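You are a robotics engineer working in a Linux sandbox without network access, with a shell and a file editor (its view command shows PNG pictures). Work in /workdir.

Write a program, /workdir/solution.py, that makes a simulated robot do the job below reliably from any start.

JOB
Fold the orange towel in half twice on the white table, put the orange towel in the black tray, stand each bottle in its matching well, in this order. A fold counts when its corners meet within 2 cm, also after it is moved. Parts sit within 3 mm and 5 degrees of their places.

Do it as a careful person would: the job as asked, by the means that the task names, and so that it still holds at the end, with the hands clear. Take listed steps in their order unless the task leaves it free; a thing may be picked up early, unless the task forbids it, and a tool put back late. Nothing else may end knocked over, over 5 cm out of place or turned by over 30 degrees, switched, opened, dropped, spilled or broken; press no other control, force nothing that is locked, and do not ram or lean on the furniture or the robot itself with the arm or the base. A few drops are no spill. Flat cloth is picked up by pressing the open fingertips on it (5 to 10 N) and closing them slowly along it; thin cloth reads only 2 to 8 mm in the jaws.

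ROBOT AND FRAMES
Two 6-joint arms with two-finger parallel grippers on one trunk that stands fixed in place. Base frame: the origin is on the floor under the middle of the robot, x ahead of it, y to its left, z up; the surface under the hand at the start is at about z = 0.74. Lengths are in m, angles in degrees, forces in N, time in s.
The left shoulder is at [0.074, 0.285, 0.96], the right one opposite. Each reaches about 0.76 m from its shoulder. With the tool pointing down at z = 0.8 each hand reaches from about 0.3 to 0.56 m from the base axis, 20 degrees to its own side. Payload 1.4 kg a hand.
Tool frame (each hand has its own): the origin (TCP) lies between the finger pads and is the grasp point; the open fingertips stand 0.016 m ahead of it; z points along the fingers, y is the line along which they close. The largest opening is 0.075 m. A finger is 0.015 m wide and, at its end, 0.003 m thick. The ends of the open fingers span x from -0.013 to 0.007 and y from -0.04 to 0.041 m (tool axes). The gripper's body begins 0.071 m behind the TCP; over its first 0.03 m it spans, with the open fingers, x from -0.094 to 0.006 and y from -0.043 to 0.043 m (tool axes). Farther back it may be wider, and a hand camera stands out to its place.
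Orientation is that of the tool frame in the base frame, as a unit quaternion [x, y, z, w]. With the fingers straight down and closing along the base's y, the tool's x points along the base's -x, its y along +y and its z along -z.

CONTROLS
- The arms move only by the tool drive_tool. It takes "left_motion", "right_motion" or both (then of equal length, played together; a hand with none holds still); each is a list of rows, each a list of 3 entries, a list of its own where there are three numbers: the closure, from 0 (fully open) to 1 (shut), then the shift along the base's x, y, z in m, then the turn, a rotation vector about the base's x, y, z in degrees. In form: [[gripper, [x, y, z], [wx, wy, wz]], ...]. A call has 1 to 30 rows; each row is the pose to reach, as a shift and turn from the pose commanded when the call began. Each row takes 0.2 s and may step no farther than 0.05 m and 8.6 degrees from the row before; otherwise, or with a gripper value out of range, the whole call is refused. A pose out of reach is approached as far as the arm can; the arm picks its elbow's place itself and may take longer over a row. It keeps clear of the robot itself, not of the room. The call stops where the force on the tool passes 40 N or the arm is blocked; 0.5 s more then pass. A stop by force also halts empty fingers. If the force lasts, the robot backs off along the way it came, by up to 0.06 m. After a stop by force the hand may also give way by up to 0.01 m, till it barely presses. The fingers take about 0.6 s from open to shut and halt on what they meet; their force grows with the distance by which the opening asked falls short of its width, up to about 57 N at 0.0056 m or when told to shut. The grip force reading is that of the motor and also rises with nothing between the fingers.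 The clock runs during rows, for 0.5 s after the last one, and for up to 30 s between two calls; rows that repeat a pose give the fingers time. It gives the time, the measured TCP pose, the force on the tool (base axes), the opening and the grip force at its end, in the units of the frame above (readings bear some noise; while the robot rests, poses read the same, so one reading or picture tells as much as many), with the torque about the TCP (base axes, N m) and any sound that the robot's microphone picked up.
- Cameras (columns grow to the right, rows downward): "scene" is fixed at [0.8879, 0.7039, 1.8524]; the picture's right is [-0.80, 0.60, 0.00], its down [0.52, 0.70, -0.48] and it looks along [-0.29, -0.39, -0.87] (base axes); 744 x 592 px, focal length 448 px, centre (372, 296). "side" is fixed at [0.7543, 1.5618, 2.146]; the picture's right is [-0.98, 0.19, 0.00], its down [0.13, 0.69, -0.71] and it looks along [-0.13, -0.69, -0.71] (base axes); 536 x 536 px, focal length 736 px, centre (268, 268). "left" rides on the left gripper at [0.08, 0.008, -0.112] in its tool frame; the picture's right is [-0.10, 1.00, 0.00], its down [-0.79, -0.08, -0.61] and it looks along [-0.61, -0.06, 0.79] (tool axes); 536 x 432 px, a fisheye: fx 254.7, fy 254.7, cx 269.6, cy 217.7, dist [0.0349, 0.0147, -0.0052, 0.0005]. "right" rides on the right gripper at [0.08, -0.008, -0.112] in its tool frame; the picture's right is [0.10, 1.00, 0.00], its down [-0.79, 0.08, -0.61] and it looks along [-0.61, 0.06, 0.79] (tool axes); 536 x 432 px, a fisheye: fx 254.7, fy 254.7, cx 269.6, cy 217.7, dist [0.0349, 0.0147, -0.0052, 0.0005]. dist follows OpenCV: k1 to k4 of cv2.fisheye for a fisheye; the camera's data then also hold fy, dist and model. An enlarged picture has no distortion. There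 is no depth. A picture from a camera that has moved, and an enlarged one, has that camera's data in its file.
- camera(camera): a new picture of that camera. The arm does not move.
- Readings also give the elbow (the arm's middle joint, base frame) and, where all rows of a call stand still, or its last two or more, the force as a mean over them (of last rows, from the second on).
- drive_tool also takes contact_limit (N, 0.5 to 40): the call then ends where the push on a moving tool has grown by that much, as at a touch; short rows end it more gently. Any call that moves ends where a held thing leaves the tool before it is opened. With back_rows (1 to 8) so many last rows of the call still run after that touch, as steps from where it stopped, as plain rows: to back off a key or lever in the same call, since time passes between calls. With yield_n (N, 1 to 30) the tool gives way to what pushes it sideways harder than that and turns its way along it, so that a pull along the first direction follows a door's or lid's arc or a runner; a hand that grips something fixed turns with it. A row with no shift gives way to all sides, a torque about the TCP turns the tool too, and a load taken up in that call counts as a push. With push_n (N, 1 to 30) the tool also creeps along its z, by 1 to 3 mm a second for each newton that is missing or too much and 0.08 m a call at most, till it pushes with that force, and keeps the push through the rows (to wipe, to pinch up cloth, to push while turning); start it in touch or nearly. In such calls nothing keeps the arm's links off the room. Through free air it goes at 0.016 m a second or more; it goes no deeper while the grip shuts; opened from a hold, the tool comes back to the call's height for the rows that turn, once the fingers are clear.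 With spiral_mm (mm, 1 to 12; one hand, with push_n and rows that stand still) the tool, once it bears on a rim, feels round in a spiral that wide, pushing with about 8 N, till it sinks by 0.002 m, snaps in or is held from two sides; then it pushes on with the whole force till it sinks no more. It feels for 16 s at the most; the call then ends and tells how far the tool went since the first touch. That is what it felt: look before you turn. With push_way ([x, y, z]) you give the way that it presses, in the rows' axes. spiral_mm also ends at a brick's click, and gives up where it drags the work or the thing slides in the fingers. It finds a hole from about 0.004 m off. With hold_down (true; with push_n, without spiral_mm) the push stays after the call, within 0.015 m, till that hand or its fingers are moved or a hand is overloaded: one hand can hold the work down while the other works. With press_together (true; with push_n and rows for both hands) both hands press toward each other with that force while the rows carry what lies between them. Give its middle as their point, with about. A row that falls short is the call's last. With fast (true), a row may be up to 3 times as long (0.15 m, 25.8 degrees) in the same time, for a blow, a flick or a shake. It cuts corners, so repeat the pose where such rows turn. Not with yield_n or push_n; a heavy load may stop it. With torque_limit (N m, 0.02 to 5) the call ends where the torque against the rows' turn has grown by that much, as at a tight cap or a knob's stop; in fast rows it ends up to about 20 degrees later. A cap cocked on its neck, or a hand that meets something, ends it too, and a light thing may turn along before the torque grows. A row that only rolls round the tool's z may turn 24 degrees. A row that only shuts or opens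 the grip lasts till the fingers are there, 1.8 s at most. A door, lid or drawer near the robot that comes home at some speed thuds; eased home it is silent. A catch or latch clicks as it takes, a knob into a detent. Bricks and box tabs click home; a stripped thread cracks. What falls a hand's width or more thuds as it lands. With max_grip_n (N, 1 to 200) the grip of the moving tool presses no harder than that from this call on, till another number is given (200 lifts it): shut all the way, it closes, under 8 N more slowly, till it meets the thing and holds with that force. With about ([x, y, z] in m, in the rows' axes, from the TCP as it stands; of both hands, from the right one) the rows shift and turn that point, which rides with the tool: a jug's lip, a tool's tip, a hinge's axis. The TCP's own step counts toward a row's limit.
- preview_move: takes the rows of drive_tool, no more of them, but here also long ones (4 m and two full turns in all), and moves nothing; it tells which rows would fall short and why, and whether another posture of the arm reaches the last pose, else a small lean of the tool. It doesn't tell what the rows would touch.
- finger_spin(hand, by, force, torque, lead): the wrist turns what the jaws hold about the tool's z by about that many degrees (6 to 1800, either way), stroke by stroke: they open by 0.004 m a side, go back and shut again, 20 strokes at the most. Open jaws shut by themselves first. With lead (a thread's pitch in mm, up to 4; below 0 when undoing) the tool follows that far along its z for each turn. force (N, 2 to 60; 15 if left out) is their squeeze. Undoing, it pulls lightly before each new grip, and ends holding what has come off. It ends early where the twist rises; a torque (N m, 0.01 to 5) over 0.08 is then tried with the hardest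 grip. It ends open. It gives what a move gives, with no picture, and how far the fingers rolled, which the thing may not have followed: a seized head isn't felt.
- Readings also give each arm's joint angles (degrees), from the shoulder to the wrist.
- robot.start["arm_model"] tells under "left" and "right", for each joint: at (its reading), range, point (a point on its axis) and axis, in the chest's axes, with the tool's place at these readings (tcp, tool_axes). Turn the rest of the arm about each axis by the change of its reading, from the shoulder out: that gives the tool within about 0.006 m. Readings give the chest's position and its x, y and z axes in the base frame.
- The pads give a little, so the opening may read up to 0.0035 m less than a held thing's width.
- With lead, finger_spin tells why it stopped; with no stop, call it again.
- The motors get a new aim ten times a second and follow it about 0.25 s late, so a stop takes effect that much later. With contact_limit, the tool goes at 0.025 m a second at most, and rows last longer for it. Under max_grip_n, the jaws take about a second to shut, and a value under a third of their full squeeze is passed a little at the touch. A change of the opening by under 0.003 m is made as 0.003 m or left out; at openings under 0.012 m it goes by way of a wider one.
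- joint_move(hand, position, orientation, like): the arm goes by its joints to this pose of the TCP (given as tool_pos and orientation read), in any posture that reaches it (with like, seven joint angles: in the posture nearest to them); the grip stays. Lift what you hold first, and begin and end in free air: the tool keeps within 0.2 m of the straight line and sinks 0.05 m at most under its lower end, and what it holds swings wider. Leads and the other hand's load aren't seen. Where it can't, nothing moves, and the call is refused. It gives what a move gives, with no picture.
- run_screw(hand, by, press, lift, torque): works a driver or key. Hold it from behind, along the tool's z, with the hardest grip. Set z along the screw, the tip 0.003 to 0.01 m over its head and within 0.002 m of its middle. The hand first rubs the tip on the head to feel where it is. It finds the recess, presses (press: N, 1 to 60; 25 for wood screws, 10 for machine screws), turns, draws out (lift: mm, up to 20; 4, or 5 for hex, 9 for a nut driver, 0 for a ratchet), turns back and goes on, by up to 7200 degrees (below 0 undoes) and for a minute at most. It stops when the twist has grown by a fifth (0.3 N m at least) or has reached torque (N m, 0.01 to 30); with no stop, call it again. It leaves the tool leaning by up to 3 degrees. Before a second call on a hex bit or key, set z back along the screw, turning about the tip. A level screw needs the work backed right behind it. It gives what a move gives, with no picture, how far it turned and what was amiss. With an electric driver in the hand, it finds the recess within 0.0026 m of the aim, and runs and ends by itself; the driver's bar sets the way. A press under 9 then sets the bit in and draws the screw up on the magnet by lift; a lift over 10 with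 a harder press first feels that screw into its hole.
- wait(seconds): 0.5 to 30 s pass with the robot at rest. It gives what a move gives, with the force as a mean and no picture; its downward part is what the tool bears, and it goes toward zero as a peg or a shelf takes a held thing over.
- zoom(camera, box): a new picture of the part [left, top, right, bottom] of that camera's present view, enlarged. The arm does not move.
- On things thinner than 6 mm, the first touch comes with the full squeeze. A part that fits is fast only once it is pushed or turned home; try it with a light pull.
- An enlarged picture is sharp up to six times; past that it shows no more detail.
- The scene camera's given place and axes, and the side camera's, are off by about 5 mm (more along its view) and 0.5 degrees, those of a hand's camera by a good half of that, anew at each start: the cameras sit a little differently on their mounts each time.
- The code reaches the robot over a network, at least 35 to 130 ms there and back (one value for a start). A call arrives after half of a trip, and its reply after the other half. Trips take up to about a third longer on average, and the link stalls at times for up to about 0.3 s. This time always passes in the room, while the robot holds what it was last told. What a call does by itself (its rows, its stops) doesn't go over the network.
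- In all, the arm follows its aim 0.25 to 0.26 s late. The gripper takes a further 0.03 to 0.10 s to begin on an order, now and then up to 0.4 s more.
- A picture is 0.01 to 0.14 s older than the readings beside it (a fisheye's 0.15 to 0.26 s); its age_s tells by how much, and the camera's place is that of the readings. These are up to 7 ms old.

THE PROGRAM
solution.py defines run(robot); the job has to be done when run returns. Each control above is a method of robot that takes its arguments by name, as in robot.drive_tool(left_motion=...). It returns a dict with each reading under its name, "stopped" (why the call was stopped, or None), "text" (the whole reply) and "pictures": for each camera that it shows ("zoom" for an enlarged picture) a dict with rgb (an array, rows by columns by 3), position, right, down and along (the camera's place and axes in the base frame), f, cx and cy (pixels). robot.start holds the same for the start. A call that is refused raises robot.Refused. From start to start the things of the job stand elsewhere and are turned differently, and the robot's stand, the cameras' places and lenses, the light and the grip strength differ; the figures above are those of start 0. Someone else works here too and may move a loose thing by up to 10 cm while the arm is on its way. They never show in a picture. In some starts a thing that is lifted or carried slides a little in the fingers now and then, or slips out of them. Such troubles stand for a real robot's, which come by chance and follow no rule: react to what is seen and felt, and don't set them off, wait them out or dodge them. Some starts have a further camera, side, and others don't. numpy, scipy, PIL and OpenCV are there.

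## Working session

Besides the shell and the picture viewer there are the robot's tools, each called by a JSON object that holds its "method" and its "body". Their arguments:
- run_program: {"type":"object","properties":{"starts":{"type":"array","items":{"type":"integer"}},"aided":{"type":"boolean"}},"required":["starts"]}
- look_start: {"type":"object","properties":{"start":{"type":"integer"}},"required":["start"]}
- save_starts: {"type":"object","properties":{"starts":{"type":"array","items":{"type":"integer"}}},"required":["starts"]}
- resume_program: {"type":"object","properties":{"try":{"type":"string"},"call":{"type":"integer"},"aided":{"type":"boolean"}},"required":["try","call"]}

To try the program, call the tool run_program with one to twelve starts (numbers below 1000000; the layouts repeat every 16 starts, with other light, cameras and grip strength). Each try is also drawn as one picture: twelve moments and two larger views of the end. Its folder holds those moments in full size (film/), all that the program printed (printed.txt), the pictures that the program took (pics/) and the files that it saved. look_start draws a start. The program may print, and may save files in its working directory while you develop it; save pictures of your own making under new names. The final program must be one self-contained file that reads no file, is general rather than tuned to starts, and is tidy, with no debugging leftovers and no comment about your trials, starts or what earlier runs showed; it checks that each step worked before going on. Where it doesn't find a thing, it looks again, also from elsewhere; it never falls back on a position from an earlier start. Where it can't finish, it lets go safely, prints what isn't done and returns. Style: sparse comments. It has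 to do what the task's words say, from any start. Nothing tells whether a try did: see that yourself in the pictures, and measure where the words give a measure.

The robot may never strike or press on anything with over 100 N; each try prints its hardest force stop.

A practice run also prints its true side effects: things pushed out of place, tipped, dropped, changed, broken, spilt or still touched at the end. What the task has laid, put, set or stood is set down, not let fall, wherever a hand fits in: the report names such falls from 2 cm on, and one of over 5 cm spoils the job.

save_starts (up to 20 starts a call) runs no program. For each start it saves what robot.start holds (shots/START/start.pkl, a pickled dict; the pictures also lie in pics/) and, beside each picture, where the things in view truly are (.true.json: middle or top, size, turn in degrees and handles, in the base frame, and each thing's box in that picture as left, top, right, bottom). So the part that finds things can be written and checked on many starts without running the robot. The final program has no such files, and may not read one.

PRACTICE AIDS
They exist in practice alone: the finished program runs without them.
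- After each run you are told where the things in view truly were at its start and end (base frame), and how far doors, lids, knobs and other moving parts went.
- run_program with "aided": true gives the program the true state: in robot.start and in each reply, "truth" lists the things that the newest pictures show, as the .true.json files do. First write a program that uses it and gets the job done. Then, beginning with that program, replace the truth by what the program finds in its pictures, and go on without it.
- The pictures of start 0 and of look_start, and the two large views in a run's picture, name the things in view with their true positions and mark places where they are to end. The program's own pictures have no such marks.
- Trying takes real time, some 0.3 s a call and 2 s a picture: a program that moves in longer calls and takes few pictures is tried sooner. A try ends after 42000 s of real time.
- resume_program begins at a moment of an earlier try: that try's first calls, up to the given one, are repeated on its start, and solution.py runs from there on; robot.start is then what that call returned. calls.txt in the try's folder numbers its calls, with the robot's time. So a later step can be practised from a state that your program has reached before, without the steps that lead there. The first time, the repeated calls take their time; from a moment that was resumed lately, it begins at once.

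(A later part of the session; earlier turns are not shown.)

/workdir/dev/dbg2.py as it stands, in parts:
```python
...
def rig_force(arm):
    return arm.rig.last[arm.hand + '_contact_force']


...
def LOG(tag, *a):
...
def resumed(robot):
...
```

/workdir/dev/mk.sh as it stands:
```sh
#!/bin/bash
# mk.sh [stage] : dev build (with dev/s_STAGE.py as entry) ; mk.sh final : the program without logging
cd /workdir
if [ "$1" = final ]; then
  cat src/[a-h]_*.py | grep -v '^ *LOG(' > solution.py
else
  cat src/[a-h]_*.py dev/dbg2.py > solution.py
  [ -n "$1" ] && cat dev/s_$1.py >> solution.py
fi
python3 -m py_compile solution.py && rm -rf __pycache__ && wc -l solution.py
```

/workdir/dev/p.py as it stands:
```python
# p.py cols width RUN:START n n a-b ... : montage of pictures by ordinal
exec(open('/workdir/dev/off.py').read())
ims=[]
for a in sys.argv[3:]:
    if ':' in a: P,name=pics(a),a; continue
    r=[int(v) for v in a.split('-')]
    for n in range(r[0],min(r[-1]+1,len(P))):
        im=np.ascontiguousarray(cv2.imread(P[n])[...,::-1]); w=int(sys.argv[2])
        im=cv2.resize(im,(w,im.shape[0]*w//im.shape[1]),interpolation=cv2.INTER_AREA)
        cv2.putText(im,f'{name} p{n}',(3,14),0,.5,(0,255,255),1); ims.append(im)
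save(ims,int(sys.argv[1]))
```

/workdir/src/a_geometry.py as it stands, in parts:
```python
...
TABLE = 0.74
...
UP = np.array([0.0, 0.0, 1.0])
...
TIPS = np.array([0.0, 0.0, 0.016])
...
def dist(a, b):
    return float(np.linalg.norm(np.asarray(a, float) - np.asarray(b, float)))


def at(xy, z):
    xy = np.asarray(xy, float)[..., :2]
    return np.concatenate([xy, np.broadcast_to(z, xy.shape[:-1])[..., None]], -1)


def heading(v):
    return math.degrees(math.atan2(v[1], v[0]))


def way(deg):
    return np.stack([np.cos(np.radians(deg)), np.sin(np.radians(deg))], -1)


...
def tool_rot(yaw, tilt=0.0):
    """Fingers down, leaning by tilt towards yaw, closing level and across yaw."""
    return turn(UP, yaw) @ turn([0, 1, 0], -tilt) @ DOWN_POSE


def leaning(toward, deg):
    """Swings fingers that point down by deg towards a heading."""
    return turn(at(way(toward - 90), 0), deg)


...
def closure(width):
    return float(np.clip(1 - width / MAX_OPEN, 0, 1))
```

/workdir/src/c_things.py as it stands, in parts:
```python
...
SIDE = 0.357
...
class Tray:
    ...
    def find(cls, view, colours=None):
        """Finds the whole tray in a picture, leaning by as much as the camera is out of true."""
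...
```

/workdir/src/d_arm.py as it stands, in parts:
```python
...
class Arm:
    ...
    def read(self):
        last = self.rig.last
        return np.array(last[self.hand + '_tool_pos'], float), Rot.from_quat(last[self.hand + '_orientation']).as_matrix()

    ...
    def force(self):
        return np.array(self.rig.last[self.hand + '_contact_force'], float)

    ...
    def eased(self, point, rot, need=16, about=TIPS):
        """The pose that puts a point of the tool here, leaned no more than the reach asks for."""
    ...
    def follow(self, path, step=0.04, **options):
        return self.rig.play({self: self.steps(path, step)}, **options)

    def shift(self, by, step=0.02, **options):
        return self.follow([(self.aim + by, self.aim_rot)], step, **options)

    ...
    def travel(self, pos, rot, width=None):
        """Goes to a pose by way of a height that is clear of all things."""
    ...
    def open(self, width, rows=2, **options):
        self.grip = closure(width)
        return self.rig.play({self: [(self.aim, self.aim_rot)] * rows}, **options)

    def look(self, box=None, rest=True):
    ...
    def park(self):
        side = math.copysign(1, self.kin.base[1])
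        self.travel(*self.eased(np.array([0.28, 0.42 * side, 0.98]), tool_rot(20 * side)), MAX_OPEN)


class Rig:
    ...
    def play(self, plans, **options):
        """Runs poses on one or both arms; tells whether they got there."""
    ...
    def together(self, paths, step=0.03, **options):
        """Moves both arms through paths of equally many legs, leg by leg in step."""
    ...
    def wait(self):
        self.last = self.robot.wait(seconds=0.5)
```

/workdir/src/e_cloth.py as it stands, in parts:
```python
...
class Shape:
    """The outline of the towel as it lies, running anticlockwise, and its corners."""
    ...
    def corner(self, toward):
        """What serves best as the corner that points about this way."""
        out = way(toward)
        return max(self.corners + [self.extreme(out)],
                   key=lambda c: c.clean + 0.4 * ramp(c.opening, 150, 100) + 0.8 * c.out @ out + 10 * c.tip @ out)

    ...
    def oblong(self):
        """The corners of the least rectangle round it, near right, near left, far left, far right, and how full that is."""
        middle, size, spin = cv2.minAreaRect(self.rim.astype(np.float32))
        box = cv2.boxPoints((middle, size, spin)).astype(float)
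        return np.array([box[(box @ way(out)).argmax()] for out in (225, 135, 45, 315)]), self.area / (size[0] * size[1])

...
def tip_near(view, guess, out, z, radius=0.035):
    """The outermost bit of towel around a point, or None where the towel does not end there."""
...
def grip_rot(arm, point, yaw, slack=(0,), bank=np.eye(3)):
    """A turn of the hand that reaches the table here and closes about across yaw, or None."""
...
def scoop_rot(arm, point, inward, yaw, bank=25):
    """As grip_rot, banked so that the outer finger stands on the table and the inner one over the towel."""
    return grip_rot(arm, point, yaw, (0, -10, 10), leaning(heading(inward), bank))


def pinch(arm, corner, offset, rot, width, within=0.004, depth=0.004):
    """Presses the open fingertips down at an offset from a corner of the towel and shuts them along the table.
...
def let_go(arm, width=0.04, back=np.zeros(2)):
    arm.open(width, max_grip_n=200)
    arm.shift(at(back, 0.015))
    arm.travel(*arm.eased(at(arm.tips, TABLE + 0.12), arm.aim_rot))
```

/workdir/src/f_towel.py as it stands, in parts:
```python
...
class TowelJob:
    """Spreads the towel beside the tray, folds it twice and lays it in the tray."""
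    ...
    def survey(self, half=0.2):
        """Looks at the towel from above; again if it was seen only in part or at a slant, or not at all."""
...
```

View /tmp/m.png

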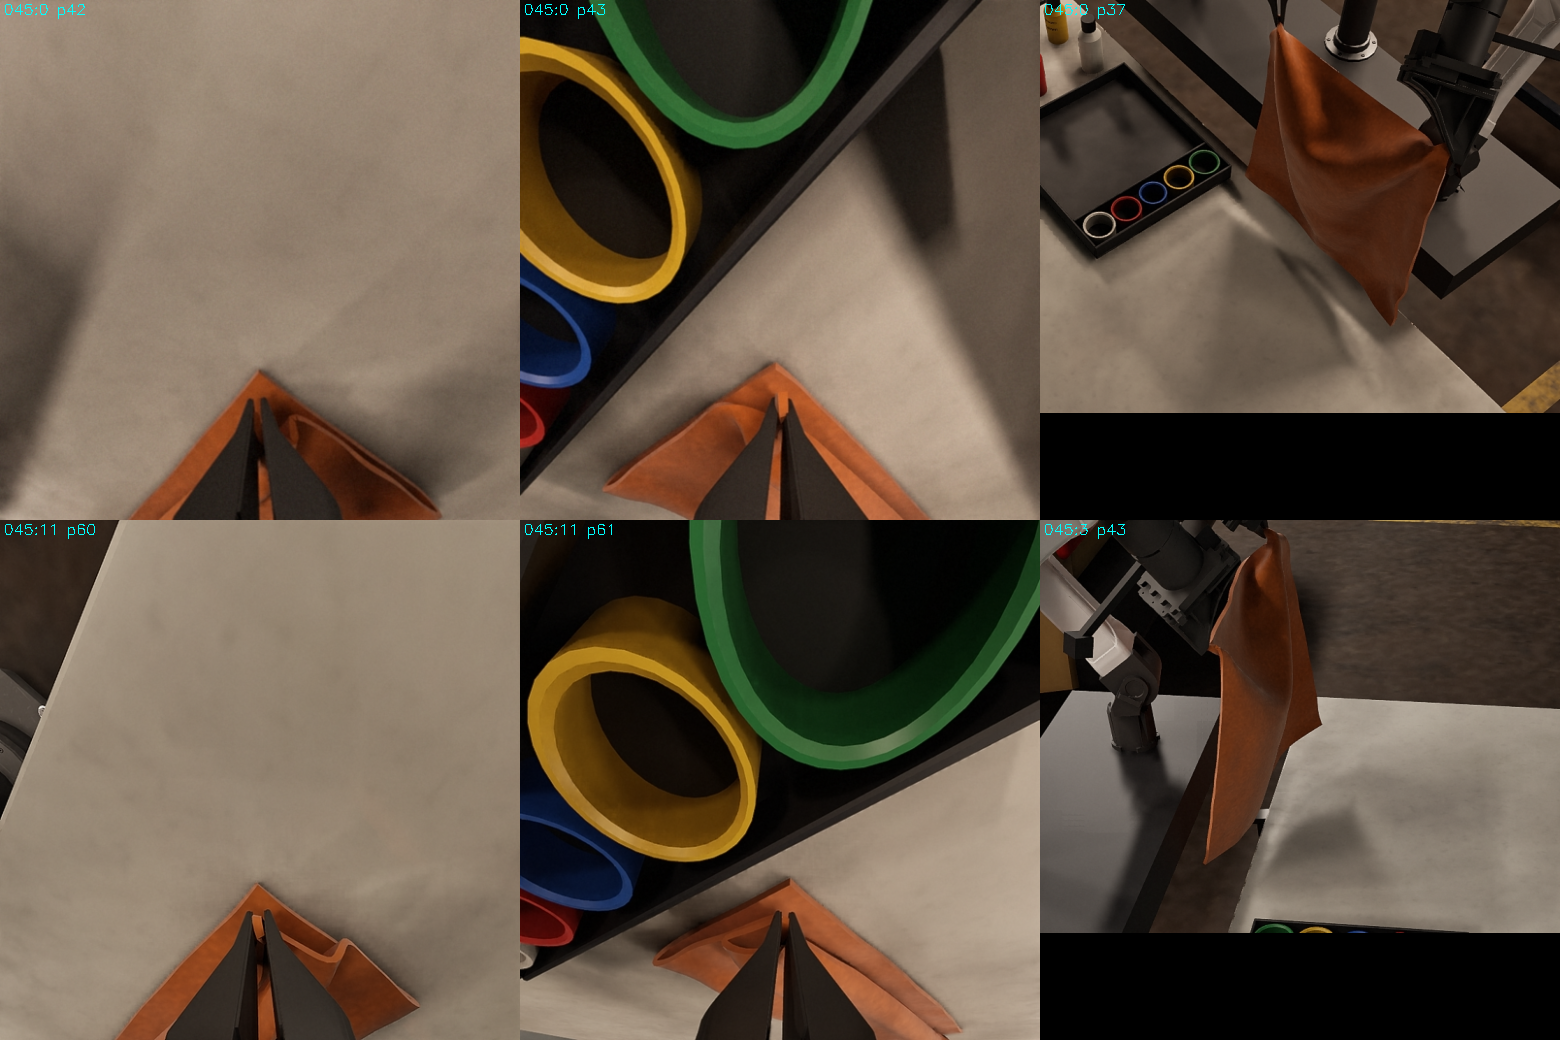

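```bash
cd /workdir
grep -h 'p38\] shape' runs/045_start11/log.txt | cut -c1-150; grep -h 'p22\] shape' runs/045_start3/log.txt | cut -c1-150
cat > dev/x_new.py <<'E'


def ridge(arm, target, rot, width, locate=None, within=0.003, force=8):
    drop = abs(rot[2, 1]) * width / 2
    pose = lambda xy, z: (at(xy, z + drop) - rot @ TIPS, rot)
    arm.travel(*arm.eased(at(target, TABLE + 0.1), rot), width)
    arm.follow([pose(target, TABLE + 0.05)], 0.03)
    if locate:
        seen = locate(arm.look(), TABLE)
        LOG('hover', arm.hand, None if seen is None else 1000 * (seen - target))
        target = target if seen is None else seen
    give = float(np.clip(0.06 * dist(target, arm.kin.base) ** 2, 0.005, 0.012))
    aim, deep = target + (arm.aim - arm.pos)[:2], TABLE - give
    for attempt in range(4):
        arm.follow([pose(aim, deep + 0.04)], 0.02)
        arm.follow([pose(aim, deep)], 0.008)
        arm.floor = arm.lowest - 0.004
        seen = locate(arm.look(), arm.floor) if locate else None
        target = target if seen is None else seen
        miss = target - arm.tips[:2]
        LOG('touch', arm.hand, 'floor', arm.floor, 'miss', 1000 * miss, seen is None, rig_force(arm))
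        if attempt == 3 or np.linalg.norm(miss) < within and arm.lowest - deep > give / 2:
            break
        aim, deep = aim + miss, min(arm.lowest - give, TABLE - give / 2)
        arm.shift(UP * (arm.lowest + 0.025 - deep))
    for _ in range(3):
        if arm.force[2] > force:
            break
        deep, before = deep - 0.004, arm.lowest
        arm.follow([pose(aim, deep)])
        if before - arm.lowest < 0.0015:
            break
    tips = arm.tips
    arm.grip = 1.0
    arm.rig.play({arm: [pose(aim, deep - share * drop) for share in (0.1, 0.35, 0.6, 0.85, 1, 1, 1)]}, max_grip_n=40)
    LOG('closed', 1000 * (arm.tips - tips))
    arm.follow([pose(aim, arm.floor + 0.02 - drop)], 0.02)
    LOG('held', arm.hand, arm.width)
    return target


def snap(rig, xy, z=0.77, half=0.2):
    LOG('snap', rig, at(xy, z), half)
E
cat > dev/s_dr.py <<'E'
exec(open('/workdir/dev/x_new.py').read())
OFF = 0.0


def stage(robot):
    rig, tray = resumed(robot)
    job = TowelJob(rig, tray)
    shape = job.survey()
    C = [shape.corner(o) for o in (225, 315, 135, 45)]
    LOG('corners', [1000 * c.tip for c in C], 1000 * tray.middle)
    mids = [(C[0].tip + C[1].tip) / 2, (C[2].tip + C[3].tip) / 2]
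    across = heading(mids[1] - mids[0])
    rots, pts = {}, {}
    rig.left.travel(*rig.left.eased(at(mids[1], TABLE + 0.15), tool_rot(across)))
    for arm, (a, b), sign in ((rig.right, C[:2], 1), (rig.left, C[2:], -1)):
        def locate(view, z):
            p, q = (tip_near(view, c.tip, c.out, z + 0.004, 0.045) for c in (a, b))
            if p is None or q is None:
                return None
            LOG('side', dist(p, q))
            return (p + q) / 2 + sign * 0.016 * way(across) + OFF * way(across - 90)
        mid = (a.tip + b.tip) / 2 + sign * 0.016 * way(across)
        rot = grip_rot(arm, mid, across)
        LOG('rot', rot is None or math.degrees(math.acos(-rot[2, 2])), dist(mid, arm.kin.base))
        pts[arm], rots[arm] = ridge(arm, mid, rot, 0.06, locate), rot
    centre = sum(pts.values()) / 2
    snap(rig, centre)
    def poses(dx, h, bank=0):
        return {arm: arm.eased(at(pts[arm] + dx * way(across - 90), arm.floor + h), leaning(across - 90, bank) @ rots[arm]) for arm in pts}
    def move(*legs, step=0.03):
        legs = [poses(*leg) for leg in legs]
        rig.together({arm: [leg[arm] for leg in legs] for arm in pts}, step)
    move((0, 0.1), (0, 0.19), (0.04, 0.19))
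    rig.wait(); snap(rig, centre, 0.85)
    LOG('hands', 1000 * (rig.left.tips - rig.right.tips), 1000 * (pts[rig.left] - pts[rig.right]))
    move((0.03, 0.165), (-0.01, 0.125, 10), (-0.09, 0.06, 25), (-0.13, 0.025, 35), (-0.16, 0.012, 35))
    snap(rig, centre - [0.08, 0])
    for arm in pts:
        arm.grip = closure(0.04)
    rig.play({arm: [(arm.aim, arm.aim_rot)] * 2 for arm in pts}, max_grip_n=200)
    move((-0.19, 0.05, 35), (-0.17, 0.15, 10))
    rig.right.park()
    snap(rig, centre - [0.08, 0])
    job.middle = centre - [0.08, 0]
    job.survey(0.17)
E
dev/mk.sh dr
```

```text
[195 p38] shape 0.8890 0.0000 (((362 521) (349 166) (692 143) (719 492)) 0.9700)
[99 p22] shape 0.8778 0.0962 (((381 140) (721 208) (684 553) (345 486)) 0.9400)
1809 solution.py
```

{"method": "resume_program", "body": {"try": "045_start11", "call": 195, "aided": true}}

```text
start 11: the program ran to its end; ended at 294 s after 5 calls; force stops 0; side effects: none; picture: runs/046_start11/film.png
truly, at the start (base frame, m): orange towel middle [0.482, 0.33, 0.759], its own corners [[0.441, 0.406, 0.744], [0.368, 0.296, 0.743], [0.646, 0.242, 0.745], [0.479, 0.433, 0.747]], 32% lying open; white table top [0.65, 0.115, 0.74], turned -90.0 degrees; black tray top [0.47, -0.108, 0.744], turned -90.0 degrees; glaze bottle middle [0.496, -0.403, 0.795], turned -163.0 degrees; polish bottle middle [0.49, -0.294, 0.795], turned -110.0 degrees; sealant bottle middle [0.338, -0.301, 0.79], turned 148.0 degrees; compound bottle middle [0.413, -0.314, 0.79], turned 54.0 degrees; wax bottle middle [0.42, -0.432, 0.785], turned 91.0 degrees; black tray middle [0.47, -0.075, 0.755], turned -90.0 degrees
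truly, at the end (base frame, m): orange towel middle [0.529, 0.334, 0.744], its own corners [[0.362, 0.521, 0.744], [0.349, 0.166, 0.748], [0.692, 0.143, 0.75], [0.719, 0.492, 0.743]], 97% lying open; white table top [0.65, 0.115, 0.74], turned -90.0 degrees; black tray top [0.47, -0.108, 0.744], turned -90.0 degrees; glaze bottle middle [0.496, -0.403, 0.795], turned -163.0 degrees; polish bottle middle [0.49, -0.294, 0.795], turned -110.0 degrees; sealant bottle middle [0.338, -0.301, 0.79], turned 148.0 degrees; compound bottle middle [0.413, -0.314, 0.79], turned 54.0 degrees; wax bottle middle [0.42, -0.432, 0.785], turned 91.0 degrees
```

```bash
cd /workdir; cut -c1-200 runs/046_start11/log.txt | tail -n 22
```

```text
[3 p1] mount left [-5.1  0.8  0. ] 0.8667
[3 p1] shape 0.9276 0.0000 (((362 521) (349 166) (692 143) (719 492)) 0.9700)
[3 p1] corners ([361.5 168.4] [697.3 147.3] [373.7 522.2] [717.2 486.6]) [481.3 -75.4 770. ]
[4 p1] rot True 0.6675
[4 p1] crash Traceback (most recent call last):
  File "solution.py", line 1761, in run
    globals().get('stage', _run)(Proxy(robot))
    ~~~~~~~~~~~~~~~~~~~~~~~~~~~~^^^^^^^^^^^^^^
  File "solution.py", line 1789, in stage
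    pts[arm], rots[arm] = ridge(arm, mid, rot, 0.06, locate), rot
                          ~~~~~^^^^^^^^^^^^^^^^^^^^^^^^^^^^^
  File "<string>", line 4, in ridge
TypeError: 'NoneType' object is not subscriptable
```

```bash
cd /workdir && for d in runs/038_start* runs/037_start*; do [ -f $d/log.txt ] && echo $d $(grep -B1 'stage fold2' $d/log.txt | cut -c1-100) $(grep -m1 oblong $d/log.txt); done
```

```text
runs/038_start0 [163 p39] snap (303 96 743) (-11 -1 7) (355 451 743) (6 -15 6) [164 p39] stage fold2 [170 p41] oblong (0.3646 0.1708) 0.9039 82.3969
runs/038_start1 [164 p39] snap (334 72 743) (12 9 6) (351 429 743) (0 -1 16) [165 p39] stage fold2 [171 p41] oblong (0.3832 0.1460) 0.9268 87.4359
runs/038_start12 [244 p48] snap (398 126 743) (11 3 6) (379 482 743) (3 -8 6) [245 p48] stage fold2 [251 p50] oblong (0.3872 0.1494) 0.9372 91.0077
runs/038_start2
runs/038_start3
runs/038_start4
runs/038_start7 [199 p46] snap (306 143 743) (11 3 13) (338 497 743) (4 -8 7) [200 p46] stage fold2 [206 p48] oblong (0.3688 0.1763) 0.9282 87.1775
runs/038_start8 [186 p43] snap (309 199 743) (-7 10 11) (350 556 743) (-7 -13 5) [187 p43] stage fold2 [193 p45] oblong (0.3776 0.1803) 0.8704 82.5737
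runs/037_start1
runs/037_start8
```

```bash
cd /workdir && cat > dev/s_d2.py <<'E'
exec(open('/workdir/dev/x_new.py').read())
OFF = 0.0


def stage(robot):
    rig, tray = resumed(robot)
    job, arm = TowelJob(rig, tray), rig.left
    job.middle = job.low + [0.09, 0.18]
    shape = job.survey(0.16)
    box, _ = shape.oblong()
    centre, across = box.mean(0), heading(box[1] - box[0])
    u = way(across)
    snap(rig, centre)
    def locate(view, z):
        s = Shape.find(view, centre, 0.3, z + 0.007)
        r = (s.rim[~s.hidden] - centre) @ u
        near = np.abs((s.rim[~s.hidden] - centre) @ way(across - 90)) < 0.06
        ends = [np.median(r[near & (r * k > 0.13)]) for k in (1, -1)]
        LOG('ends', ends)
        return centre + u * (np.mean(ends) + OFF) if np.isfinite(ends).all() else None
    rot = grip_rot(arm, centre, across - 90)
    p = ridge(arm, centre, rot, 0.07, locate)
    def move(*legs, step=0.03):
        arm.follow([arm.eased(at(p + d * u, arm.floor + h), leaning(across, b) @ rot) for d, h, b in legs], step)
    move((0, 0.08, 0)); snap(rig, centre, 0.8, 0.17)
    move((0, 0.19, 0), (0.07, 0.19, 0))
    rig.wait(); snap(rig, centre + 0.07 * u, 0.85, 0.15)
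    move((0.06, 0.165, 0), (0.02, 0.125, 10), (-0.06, 0.06, 25), (-0.1, 0.03, 35), (-0.125, 0.018, 35))
    snap(rig, centre - 0.04 * u, 0.77, 0.15)
    arm.open(0.04, max_grip_n=200)
    move((-0.15, 0.06, 35), (-0.12, 0.16, 10))
    job.middle = centre - 0.04 * u
    job.survey(0.11)
    snap(rig, centre - 0.04 * u, 0.77, 0.15)
E
dev/mk.sh d2; cat > dev/last.sh <<'E'
#!/bin/bash
# last.sh [pattern] : log of the newest run
d=$(ls -d /workdir/runs/[0-9]* | sort -V | tail -1); echo $d; grep -E "${1:-.}" $d/log.txt | grep -v '^    [~a-z]' | sed 's/\b0\.\([0-9][0-9][0-9][0-9]\)/.\1/g; s/\.0000//g' | cut -c1-${W:-140} | tail -n ${N:-40}
E
chmod +x dev/last.sh
```

```text
1798 solution.py
```

{"method": "resume_program", "body": {"try": "038_start7", "call": 200, "aided": true}}

```text
start 7: the program ran to its end; ended at 302 s after 35 calls; force stops 0; side effects: none; picture: runs/047_start7/film.png
truly, at the start (base frame, m): orange towel middle [0.398, 0.407, 0.759], its own corners [[0.324, 0.462, 0.743], [0.294, 0.348, 0.743], [0.573, 0.357, 0.745], [0.408, 0.523, 0.743]], 31% lying open; white table top [0.55, 0.115, 0.74], turned -90.0 degrees; black tray top [0.37, -0.108, 0.744], turned -90.0 degrees; glaze bottle middle [0.327, -0.305, 0.795], turned 20.0 degrees; polish bottle middle [0.395, -0.37, 0.795], turned 10.0 degrees; sealant bottle middle [0.257, -0.414, 0.79], turned 83.0 degrees; compound bottle middle [0.481, -0.403, 0.79], turned 16.0 degrees; wax bottle middle [0.638, -0.307, 0.785], turned 86.0 degrees; black tray middle [0.37, -0.075, 0.755], turned -90.0 degrees
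truly, at the end (base frame, m): orange towel middle [0.397, 0.255, 0.754], its own corners [[0.321, 0.356, 0.748], [0.314, 0.344, 0.743], [0.318, 0.278, 0.743], [0.348, 0.348, 0.755]], 24% lying open; white table top [0.55, 0.115, 0.74], turned -90.0 degrees; black tray top [0.37, -0.108, 0.744], turned -90.0 degrees; glaze bottle middle [0.327, -0.305, 0.795], turned 20.0 degrees; polish bottle middle [0.395, -0.37, 0.795], turned 10.0 degrees; sealant bottle middle [0.257, -0.414, 0.79], turned 83.0 degrees; compound bottle middle [0.481, -0.403, 0.79], turned 16.0 degrees; wax bottle middle [0.638, -0.307, 0.785], turned 86.0 degrees; black tray middle [0.37, -0.075, 0.755], turned -90.0 degrees; timing belt middle [0.43, -0.735, 0.751], turned 0.0 degrees
```

```bash
cd /workdir && dev/last.sh; python3 dev/p.py 4 390 047:7 1-14
```

```text
/workdir/runs/047_start7
[3 p1] mount left [-.0655  .0594  0.    ] .9667
[6 p2] shape .4669  (((338 497) (306 143) (317 146) (342 489)) .4700)
[7 p3] snap (306 143 743) (11 3 13) (338 497 743) (4 -8 7)
[11 p4] ends (.1777 -.1758)
[11 p4] hover left [.0879 .9635]
[15 p5] ends (.1734 -.1724)
[15 p5] touch left floor .7427 miss [-1.7  0.2] False (-1 -.5000 4.8000)
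[17 p5] closed [ .4862  0.174  -.1295]
[18 p5] held left .0120
[20 p6] snap (292 215 743) (16 3 9) (322 434 743) (7 -7 6)
[23 p7] snap ALL 73 (329 401 775) ((-9 -11 2) (32 20 13) (9 -49 23))
[25 p8] snap ALL 78 (314 343 743) ((4 -66 0) (7 12 5) (35 4 12))
[33 p10] shape .2450  (((321 356) (314 344) (318 278) (348 348)) .2400)
[34 p11] snap ALL 78 (314 344 743) ((4 -66 0) (7 12 5) (34 4 12))
[34 p11] end 301.9000
```

View /tmp/m.png

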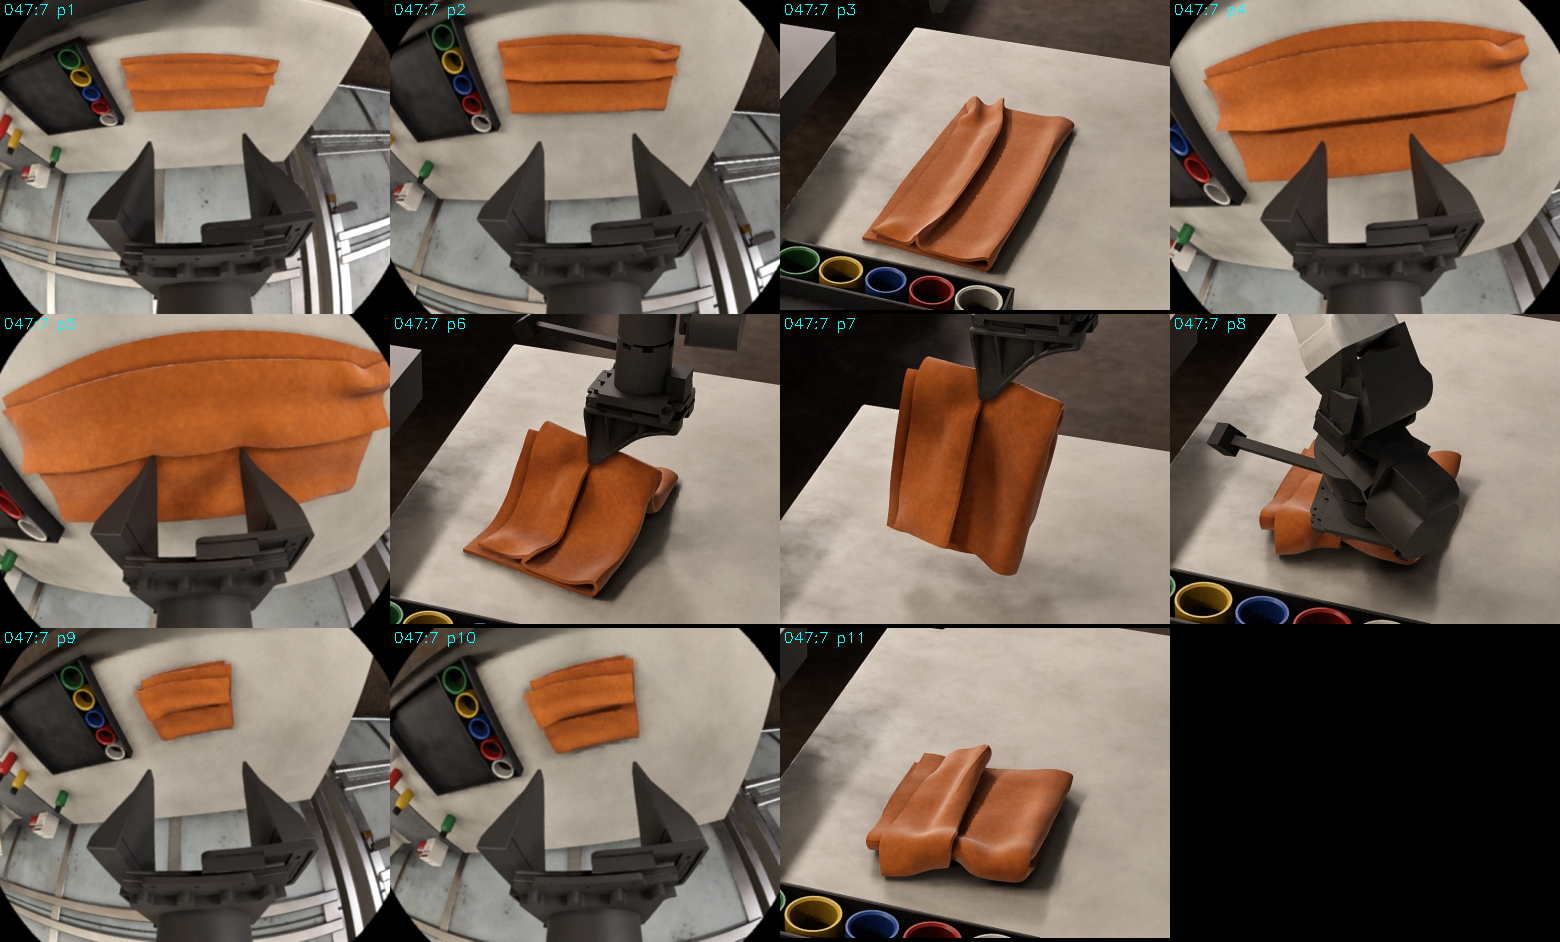

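```bash
cd /workdir && cat > dev/s_sc.py <<'E'
exec(open('/workdir/dev/x_new.py').read())


def stage(robot):
    rig, tray = resumed(robot)
    job = TowelJob(rig, tray)
    shape = job.survey()
    C = {rig.right: shape.corner(225), rig.left: shape.corner(135)}
    across = heading(C[rig.left].tip - C[rig.right].tip)
    u, v = way(across), way(across - 90)
    rig.left.travel(*rig.left.eased(at(C[rig.left].tip, TABLE + 0.15), tool_rot(across)))
    sign, tips = {rig.right: 1, rig.left: -1}, {}
    for arm, c in C.items():
        offset = 0.012 * v + sign[arm] * 0.014 * u
        rot = scoop_rot(arm, c.tip + offset, v, across)
        for _ in range(3):
            try:
                tips[arm] = pinch(arm, c, offset, rot, 0.06, 0.003)
                break
            except Setback as s:
                LOG('setback', s)
                let_go(arm)
        arm.look([150, 100, 390, 294])
    low = job.low
    half = SIDE / 2 - 0.014
    def poses(dx, z, bank=0, half=half):
        return {arm: arm.eased(at(low + [dx, SIDE / 2 - sign[arm] * half], z), leaning(0, bank) @ tool_rot(90)) for arm in C}
    def move(*legs, step=0.03):
        legs = [poses(*leg) for leg in legs]
        rig.together({arm: [leg[arm] for leg in legs] for arm in C}, step)
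    move((0.08, 0.9, 15), (0.05, 1.02, 10), (-0.04, 1.115, 10))
    rig.wait(); snap(rig, low + [-0.04, 0.18], 0.95, 0.25)
    LOG('hands', 1000 * rig.left.tips, 1000 * rig.right.tips, rig.left.width, rig.right.width)
    move((-0.045, 1.07, 10), (0.03, 1.03, 10), (0.1, 0.99, 10), (0.17, 0.92, 10))
    snap(rig, low + [0.08, 0.18], 0.82, 0.25)
    move((0.09, 0.84, 25), (0.04, 0.79, 35))
    snap(rig, low + [0.08, 0.18], 0.77, 0.22)
    rig.right.look(); rig.left.look()
E
dev/mk.sh sc
```

```text
1802 solution.py
```

{"method": "resume_program", "body": {"try": "045_start11", "call": 195, "aided": true}}

```text
start 11: the program ran to its end; ended at 342 s after 46 calls; force stops 0; side effects: pk towel is still touched; picture: runs/048_start11/film.png
truly, at the start (base frame, m): orange towel middle [0.482, 0.33, 0.759], its own corners [[0.441, 0.406, 0.744], [0.368, 0.296, 0.743], [0.646, 0.242, 0.745], [0.479, 0.433, 0.747]], 32% lying open; white table top [0.65, 0.115, 0.74], turned -90.0 degrees; black tray top [0.47, -0.108, 0.744], turned -90.0 degrees; glaze bottle middle [0.496, -0.403, 0.795], turned -163.0 degrees; polish bottle middle [0.49, -0.294, 0.795], turned -110.0 degrees; sealant bottle middle [0.338, -0.301, 0.79], turned 148.0 degrees; compound bottle middle [0.413, -0.314, 0.79], turned 54.0 degrees; wax bottle middle [0.42, -0.432, 0.785], turned 91.0 degrees; black tray middle [0.47, -0.075, 0.755], turned -90.0 degrees
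truly, at the end (base frame, m): orange towel middle [0.419, 0.304, 0.749], its own corners [[0.406, 0.479, 0.792], [0.394, 0.135, 0.796], [0.351, 0.129, 0.748], [0.36, 0.485, 0.743]], 56% lying open; white table top [0.65, 0.115, 0.74], turned -90.0 degrees; black tray top [0.47, -0.108, 0.744], turned -90.0 degrees; glaze bottle middle [0.496, -0.403, 0.795], turned -163.0 degrees; polish bottle middle [0.49, -0.294, 0.795], turned -110.0 degrees; sealant bottle middle [0.338, -0.301, 0.79], turned 148.0 degrees; compound bottle middle [0.413, -0.314, 0.79], turned 54.0 degrees; wax bottle middle [0.42, -0.432, 0.785], turned 91.0 degrees; black tray middle [0.47, -0.075, 0.755], turned -90.0 degrees
```

```bash
cd /workdir && dev/last.sh; ls runs/048_start11/pics/*.png | wc -l
```

```text
/workdir/runs/048_start11
[3 p1] mount left [-5.4  1.   0. ] .8667
[3 p1] shape .9290  (((362 521) (349 166) (692 143) (719 492)) .9700)
[8 p2] mount right [-3.6 -2.   0. ] .8667
[8 p2] hover right [2.3 8.3]
[12 p3] touch right floor .7477 miss [-2.3 -6.6] False (.1000 -.8000 6.6000)
[17 p4] touch right floor .7478 miss [1.3733 0.381 ] False (-1.4000 -2.1000 5.6000)
[20 p4] held right .0025
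[26 p6] hover left [-8.7 -0.3]
[30 p7] touch left floor .7422 miss [-1.  -2.6] False (-2.1000 -.5000 8.3000)
[32 p7] held left .0027
[37 p9] snap (348 140 754) (-36 -7 348) (343 492 759) (-18 -8 358)
[37 p9] hands [ 331.1  478.2 1116.9] [ 331.4  150.5 1107.7] .0027 .0025
[39 p10] snap (352 129 746) (165 5 170) (355 485 743) (180 -6 181)
[41 p11] snap (351 129 748) (43 6 48) (360 485 743) (46 -6 49)
[45 p13] end 341.6000
14
```

```bash
cd /workdir && ls && wc -l src/*.py && cat dev/mk.sh && cat dev/s_sc.py
```

```text
dev
pics
runs
shots
solution.py
src
start0
   94 src/a_geometry.py
  126 src/b_view.py
  217 src/c_things.py
  286 src/d_arm.py
  168 src/e_cloth.py
  274 src/f_towel.py
  400 src/g_bottles.py
   51 src/h_run.py
 1616 total
#!/bin/bash
# mk.sh [stage] : dev build (with dev/s_STAGE.py as entry) ; mk.sh final : the program without logging
cd /workdir
if [ "$1" = final ]; then
  cat src/[a-h]_*.py | grep -v '^ *LOG(' > solution.py
else
  cat src/[a-h]_*.py dev/dbg2.py > solution.py
  [ -n "$1" ] && cat dev/s_$1.py >> solution.py
fi
python3 -m py_compile solution.py && rm -rf __pycache__ && wc -l solution.py
exec(open('/workdir/dev/x_new.py').read())


def stage(robot):
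    rig, tray = resumed(robot)
    job = TowelJob(rig, tray)
    shape = job.survey()
    C = {rig.right: shape.corner(225), rig.left: shape.corner(135)}
    across = heading(C[rig.left].tip - C[rig.right].tip)
    u, v = way(across), way(across - 90)
    rig.left.travel(*rig.left.eased(at(C[rig.left].tip, TABLE + 0.15), tool_rot(across)))
    sign, tips = {rig.right: 1, rig.left: -1}, {}
    for arm, c in C.items():
        offset = 0.012 * v + sign[arm] * 0.014 * u
        rot = scoop_rot(arm, c.tip + offset, v, across)
        for _ in range(3):
            try:
                tips[arm] = pinch(arm, c, offset, rot, 0.06, 0.003)
                break
            except Setback as s:
                LOG('setback', s)
                let_go(arm)
        arm.look([150, 100, 390, 294])
    low = job.low
    half = SIDE / 2 - 0.014
    def poses(dx, z, bank=0, half=half):
        return {arm: arm.eased(at(low + [dx, SIDE / 2 - sign[arm] * half], z), leaning(0, bank) @ tool_rot(90)) for arm in C}
    def move(*legs, step=0.03):
        legs = [poses(*leg) for leg in legs]
        rig.together({arm: [leg[arm] for leg in legs] for arm in C}, step)
    move((0.08, 0.9, 15), (0.05, 1.02, 10), (-0.04, 1.115, 10))
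    rig.wait(); snap(rig, low + [-0.04, 0.18], 0.95, 0.25)
    LOG('hands', 1000 * rig.left.tips, 1000 * rig.right.tips, rig.left.width, rig.right.width)
    move((-0.045, 1.07, 10), (0.03, 1.03, 10), (0.1, 0.99, 10), (0.17, 0.92, 10))
    snap(rig, low + [0.08, 0.18], 0.82, 0.25)
    move((0.09, 0.84, 25), (0.04, 0.79, 35))
    snap(rig, low + [0.08, 0.18], 0.77, 0.22)
    rig.right.look(); rig.left.look()
```

```bash
cd /workdir && cat src/a_geometry.py src/b_view.py
```

```text
"""Folds a towel twice, lays it in the tray and stands the bottles in their wells."""
import contextlib
import copy
import functools
import itertools
import math
from collections import namedtuple

import cv2
import numpy as np
from scipy.optimize import least_squares
from scipy.spatial.transform import Rotation as Rot

TABLE = 0.74
MAX_OPEN = 0.075
UP = np.array([0.0, 0.0, 1.0])
DOWN_POSE = np.diag([-1.0, 1.0, -1.0])
TIPS = np.array([0.0, 0.0, 0.016])
PLATE = np.array([0.163, 0.44, 0.885])
CAMERA = np.array([0.08, 0.0, -0.112])
FINGER = np.array([[0.004, 0, 0.016], [0.004, 0.003, 0.016], [-0.003, 0, 0.016], [0.006, 0.025, -0.05],
                   [0.006, 0.025, -0.065], [0.006, 0, -0.065], [-0.07, 0, -0.065]])


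class Setback(Exception):
    """A step did not work out and has to be begun anew."""


def unit(v):
    v = np.asarray(v, float)
    return v / (np.linalg.norm(v, axis=-1, keepdims=True) + 1e-12)


def dist(a, b):
    return float(np.linalg.norm(np.asarray(a, float) - np.asarray(b, float)))


def at(xy, z):
    xy = np.asarray(xy, float)[..., :2]
    return np.concatenate([xy, np.broadcast_to(z, xy.shape[:-1])[..., None]], -1)


def heading(v):
    return math.degrees(math.atan2(v[1], v[0]))


def way(deg):
    return np.stack([np.cos(np.radians(deg)), np.sin(np.radians(deg))], -1)


def wrap(deg, period=360.0):
    return (deg + period / 2) % period - period / 2


def turn(axis, deg):
    return cv2.Rodrigues(unit(axis) * math.radians(deg))[0]


def swing(a, b):
    """The least turn that takes one direction into another."""
    return turn(np.cross(a, b), math.degrees(math.atan2(np.linalg.norm(np.cross(a, b)), np.dot(a, b))))


def angle(r0, r1):
    return math.degrees(math.acos(np.clip((np.trace(r0.T @ r1) - 1) / 2, -1, 1)))


def lattice(low, high, cell):
    return np.stack(np.meshgrid(*(np.arange(a, b, cell) for a, b in zip(low, high))), -1)


def ramp(x, zero, one):
    return np.clip((x - zero) / (one - zero), 0, 1)


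def tool_rot(yaw, tilt=0.0):
    """Fingers down, leaning by tilt towards yaw, closing level and across yaw."""
    return turn(UP, yaw) @ turn([0, 1, 0], -tilt) @ DOWN_POSE


def leaning(toward, deg):
    """Swings fingers that point down by deg towards a heading."""
    return turn(at(way(toward - 90), 0), deg)


def plate_gap(points):
    """Distance of points from the plate that carries the arms."""
    return np.max([points[..., 0] - PLATE[0], np.abs(points[..., 1]) - PLATE[1], points[..., 2] - PLATE[2], 0.83 - points[..., 2]], 0)


def closure(width):
    return float(np.clip(1 - width / MAX_OPEN, 0, 1))


HUES = {'orange': (19, 11, 0.42), 'red': (358, 12, 0.38), 'yellow': (44, 13, 0.4), 'green': (125, 45, 0.26), 'blue': (220, 30, 0.3)}


def balance(rgb):
    """Colour of white in a picture, from its brighter, pale pixels."""
    p = rgb.reshape(-1, 3)[::5].astype(float)
    top = p.max(1)
    p = p[(p.min(1) > 0.55 * top) & (top < 250)]
    level = p.mean(1)
    return np.median(p[level >= np.percentile(level, 60)], 0)


class View:
    """A picture with its camera."""

    def __init__(self, pic, white):
        self.pos = np.array(pic['position'], float)
        self.rot = Rot.from_matrix(np.array([pic['right'], pic['down'], pic['along']], float).T).as_matrix()
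        self.f, self.c = float(pic['f']), np.array([pic['cx'], pic['cy']], float) - 0.5
        self.k = np.array(pic['dist'], float) if pic.get('model') == 'fisheye' else None
        self.rgb = cv2.GaussianBlur((pic['rgb'] / white).astype(np.float32), (0, 0), 0.7 if self.k is not None else 1.2)
        self.hsv = cv2.cvtColor(self.rgb, cv2.COLOR_RGB2HSV)
        rows, cols = self.rgb.shape[:2]
        self.clear = np.zeros((rows, cols), np.uint8)
        self.clear[2:-2, 2:-2] = 1
        if self.k is not None:
            self.clear[np.linalg.norm(lattice((0, 0), (cols, rows), 1) - self.c, axis=-1) > 1.08 * self.f] = 0
        self.field = self.clear.copy()

    def _bent(self, t):
        k = self.k
        return t * (1 + t * t * (k[0] + t * t * (k[1] + t * t * (k[2] + t * t * k[3]))))

    def project(self, points):
        p = (np.asarray(points, float) - self.pos) @ self.rot
        if self.k is None:
            return self.c + self.f * p[..., :2] / np.maximum(p[..., 2:], 1e-2)
        r = np.hypot(p[..., :1], p[..., 1:2]) + 1e-12
        return self.c + self.f * p[..., :2] / r * self._bent(np.minimum(np.arctan2(r, p[..., 2:]), 1.7))

    def hide(self, points, rim=0.02):
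        """Marks the hull of these points as covered."""
        hull = cv2.convexHull(self.project(points).round().astype(np.int32))
        cv2.fillConvexPoly(self.clear, hull, 0)
        cv2.polylines(self.clear, [hull], True, 0, max(1, int(2 * rim * self.f)))

    def anew(self, bare=False):
        """The same picture with a mask of its own; a bare one has nothing marked as covered."""
        view = copy.copy(self)
        view.clear = (self.field if bare else self.clear).copy()
        return view

    def pick(self, image, pixels):
        u = np.asarray(pixels, np.float32)
        flat = u.reshape(-1, u.shape[-2], 2)
        out = cv2.remap(image.astype(np.float32), flat[..., 0], flat[..., 1], cv2.INTER_LINEAR)
        return out.reshape(u.shape[:-1] + image.shape[2:])

    def sample(self, image, points):
        return self.pick(image, self.project(points))

    def tint(self, name):
        """How well each pixel matches a colour, from 0 to 1."""
        hue, colour, light = np.moveaxis(self.hsv, -1, 0)
        if name == 'black':
            return ramp(light, 0.42, 0.28) * ramp(colour * light, 0.16, 0.1)
        if name == 'white':
            return ramp(light, 0.3, 0.45) * ramp(colour, 0.36, 0.24)
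        middle, span, vivid = HUES[name]
        return ramp(np.abs(wrap(hue - middle)), span + 2, span - 2) * ramp(colour, vivid - 0.08, vivid + 0.08) * ramp(light, 0.08, 0.16)

    def match(self, parts, places, least=0.7):
        """Score of a pattern at each place; a part is (weight, image, points as seen from the place)."""
        score = 0.0
        for weight, image, points in parts:
            u = self.project(places[..., None, :] + points)
            seen = self.pick(self.clear, u)
            score = score + weight * (self.pick(image, u) * seen).sum(-1) / np.maximum(seen.sum(-1), least * seen.shape[-1])
        return score

    def fit(self, outline, spread):
        """Parameters that lay a model's lines on the picture's edges, and the share that found an edge.

        outline(parameters) lists (points, sign): the left of the line is brighter (1), darker (-1) or just other (0).
        """
        spread = np.asarray(spread, float)
        logs = np.log(self.rgb + 0.08)
        draws = np.random.default_rng(0).standard_normal((900, len(spread)))

        def trace(z):
            lines = [(self.project(points), sign) for points, sign in outline(z * spread)]
            return (np.concatenate([(u[1:] + u[:-1]) / 2 for u, _ in lines]),
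                    np.concatenate([unit(np.diff(u, axis=0)) @ [[0, -1], [1, 0]] for u, _ in lines]),
                    np.concatenate([[sign] * (len(u) - 1) for u, sign in lines]))

        z, width = np.zeros(len(spread)), 1.2
        pixel = max(1.0, self.f / 450)
        for _ in range(2):
            u, normal, sign = trace(z)
            slope = np.stack([((trace(z + 0.05 * e)[0] - u) * normal).sum(1) / 0.05 for e in np.eye(len(z))]) / pixel
            seen = self.pick(self.clear, u) > 0.99
            if seen.sum() < 10:
                return z * spread, 0.0
            u, normal, sign, slope = u[seen], normal[seen], sign[seen], slope[:, seen]
            reach = int(np.clip(2.5 * width * np.linalg.norm(slope, axis=0).max(), 6, 45))
            ticks = np.arange(-reach, reach + 0.1, 0.5)
            line = u[:, None] + pixel * ticks[:, None] * normal[:, None]
            step = pixel * normal[:, None]
            ahead, behind = self.pick(logs, line + step), self.pick(logs, line - step)
            change = np.where(sign[:, None] == 0, np.linalg.norm(ahead - behind, axis=-1),
                              sign[:, None] * (ahead.max(-1) - behind.max(-1)))
            edges = np.maximum(change, 0) / (np.abs(change) + 0.2) * self.pick(self.clear, line)
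            mean, scatter = z.copy(), np.eye(len(z)) * width
            for _ in range(7):
                tries = mean + draws @ scatter
                shifts = (tries - z) @ slope
                blur = max(0.4, 0.3 * shifts.std(0).mean())
                soft = (edges[:, None] * np.exp(-0.5 * ((ticks[:, None] - ticks) / blur) ** 2)).max(-1)
                found = soft[np.arange(len(u)), np.clip(np.round(2 * (shifts + reach)).astype(int), 0, len(ticks) - 1)]
                best = np.argsort(0.5 * (tries ** 2).sum(1) - 100 * found.mean(1))[:40]
                mean = tries[best].mean(0)
                scatter = 1.3 * np.linalg.cholesky(np.cov(tries[best].T).reshape(len(z), -1) + 1e-6 * np.eye(len(z))).T
            z, width = mean, 0.5
        return z * spread, float((found[best[0]] > 0.25).mean())
```

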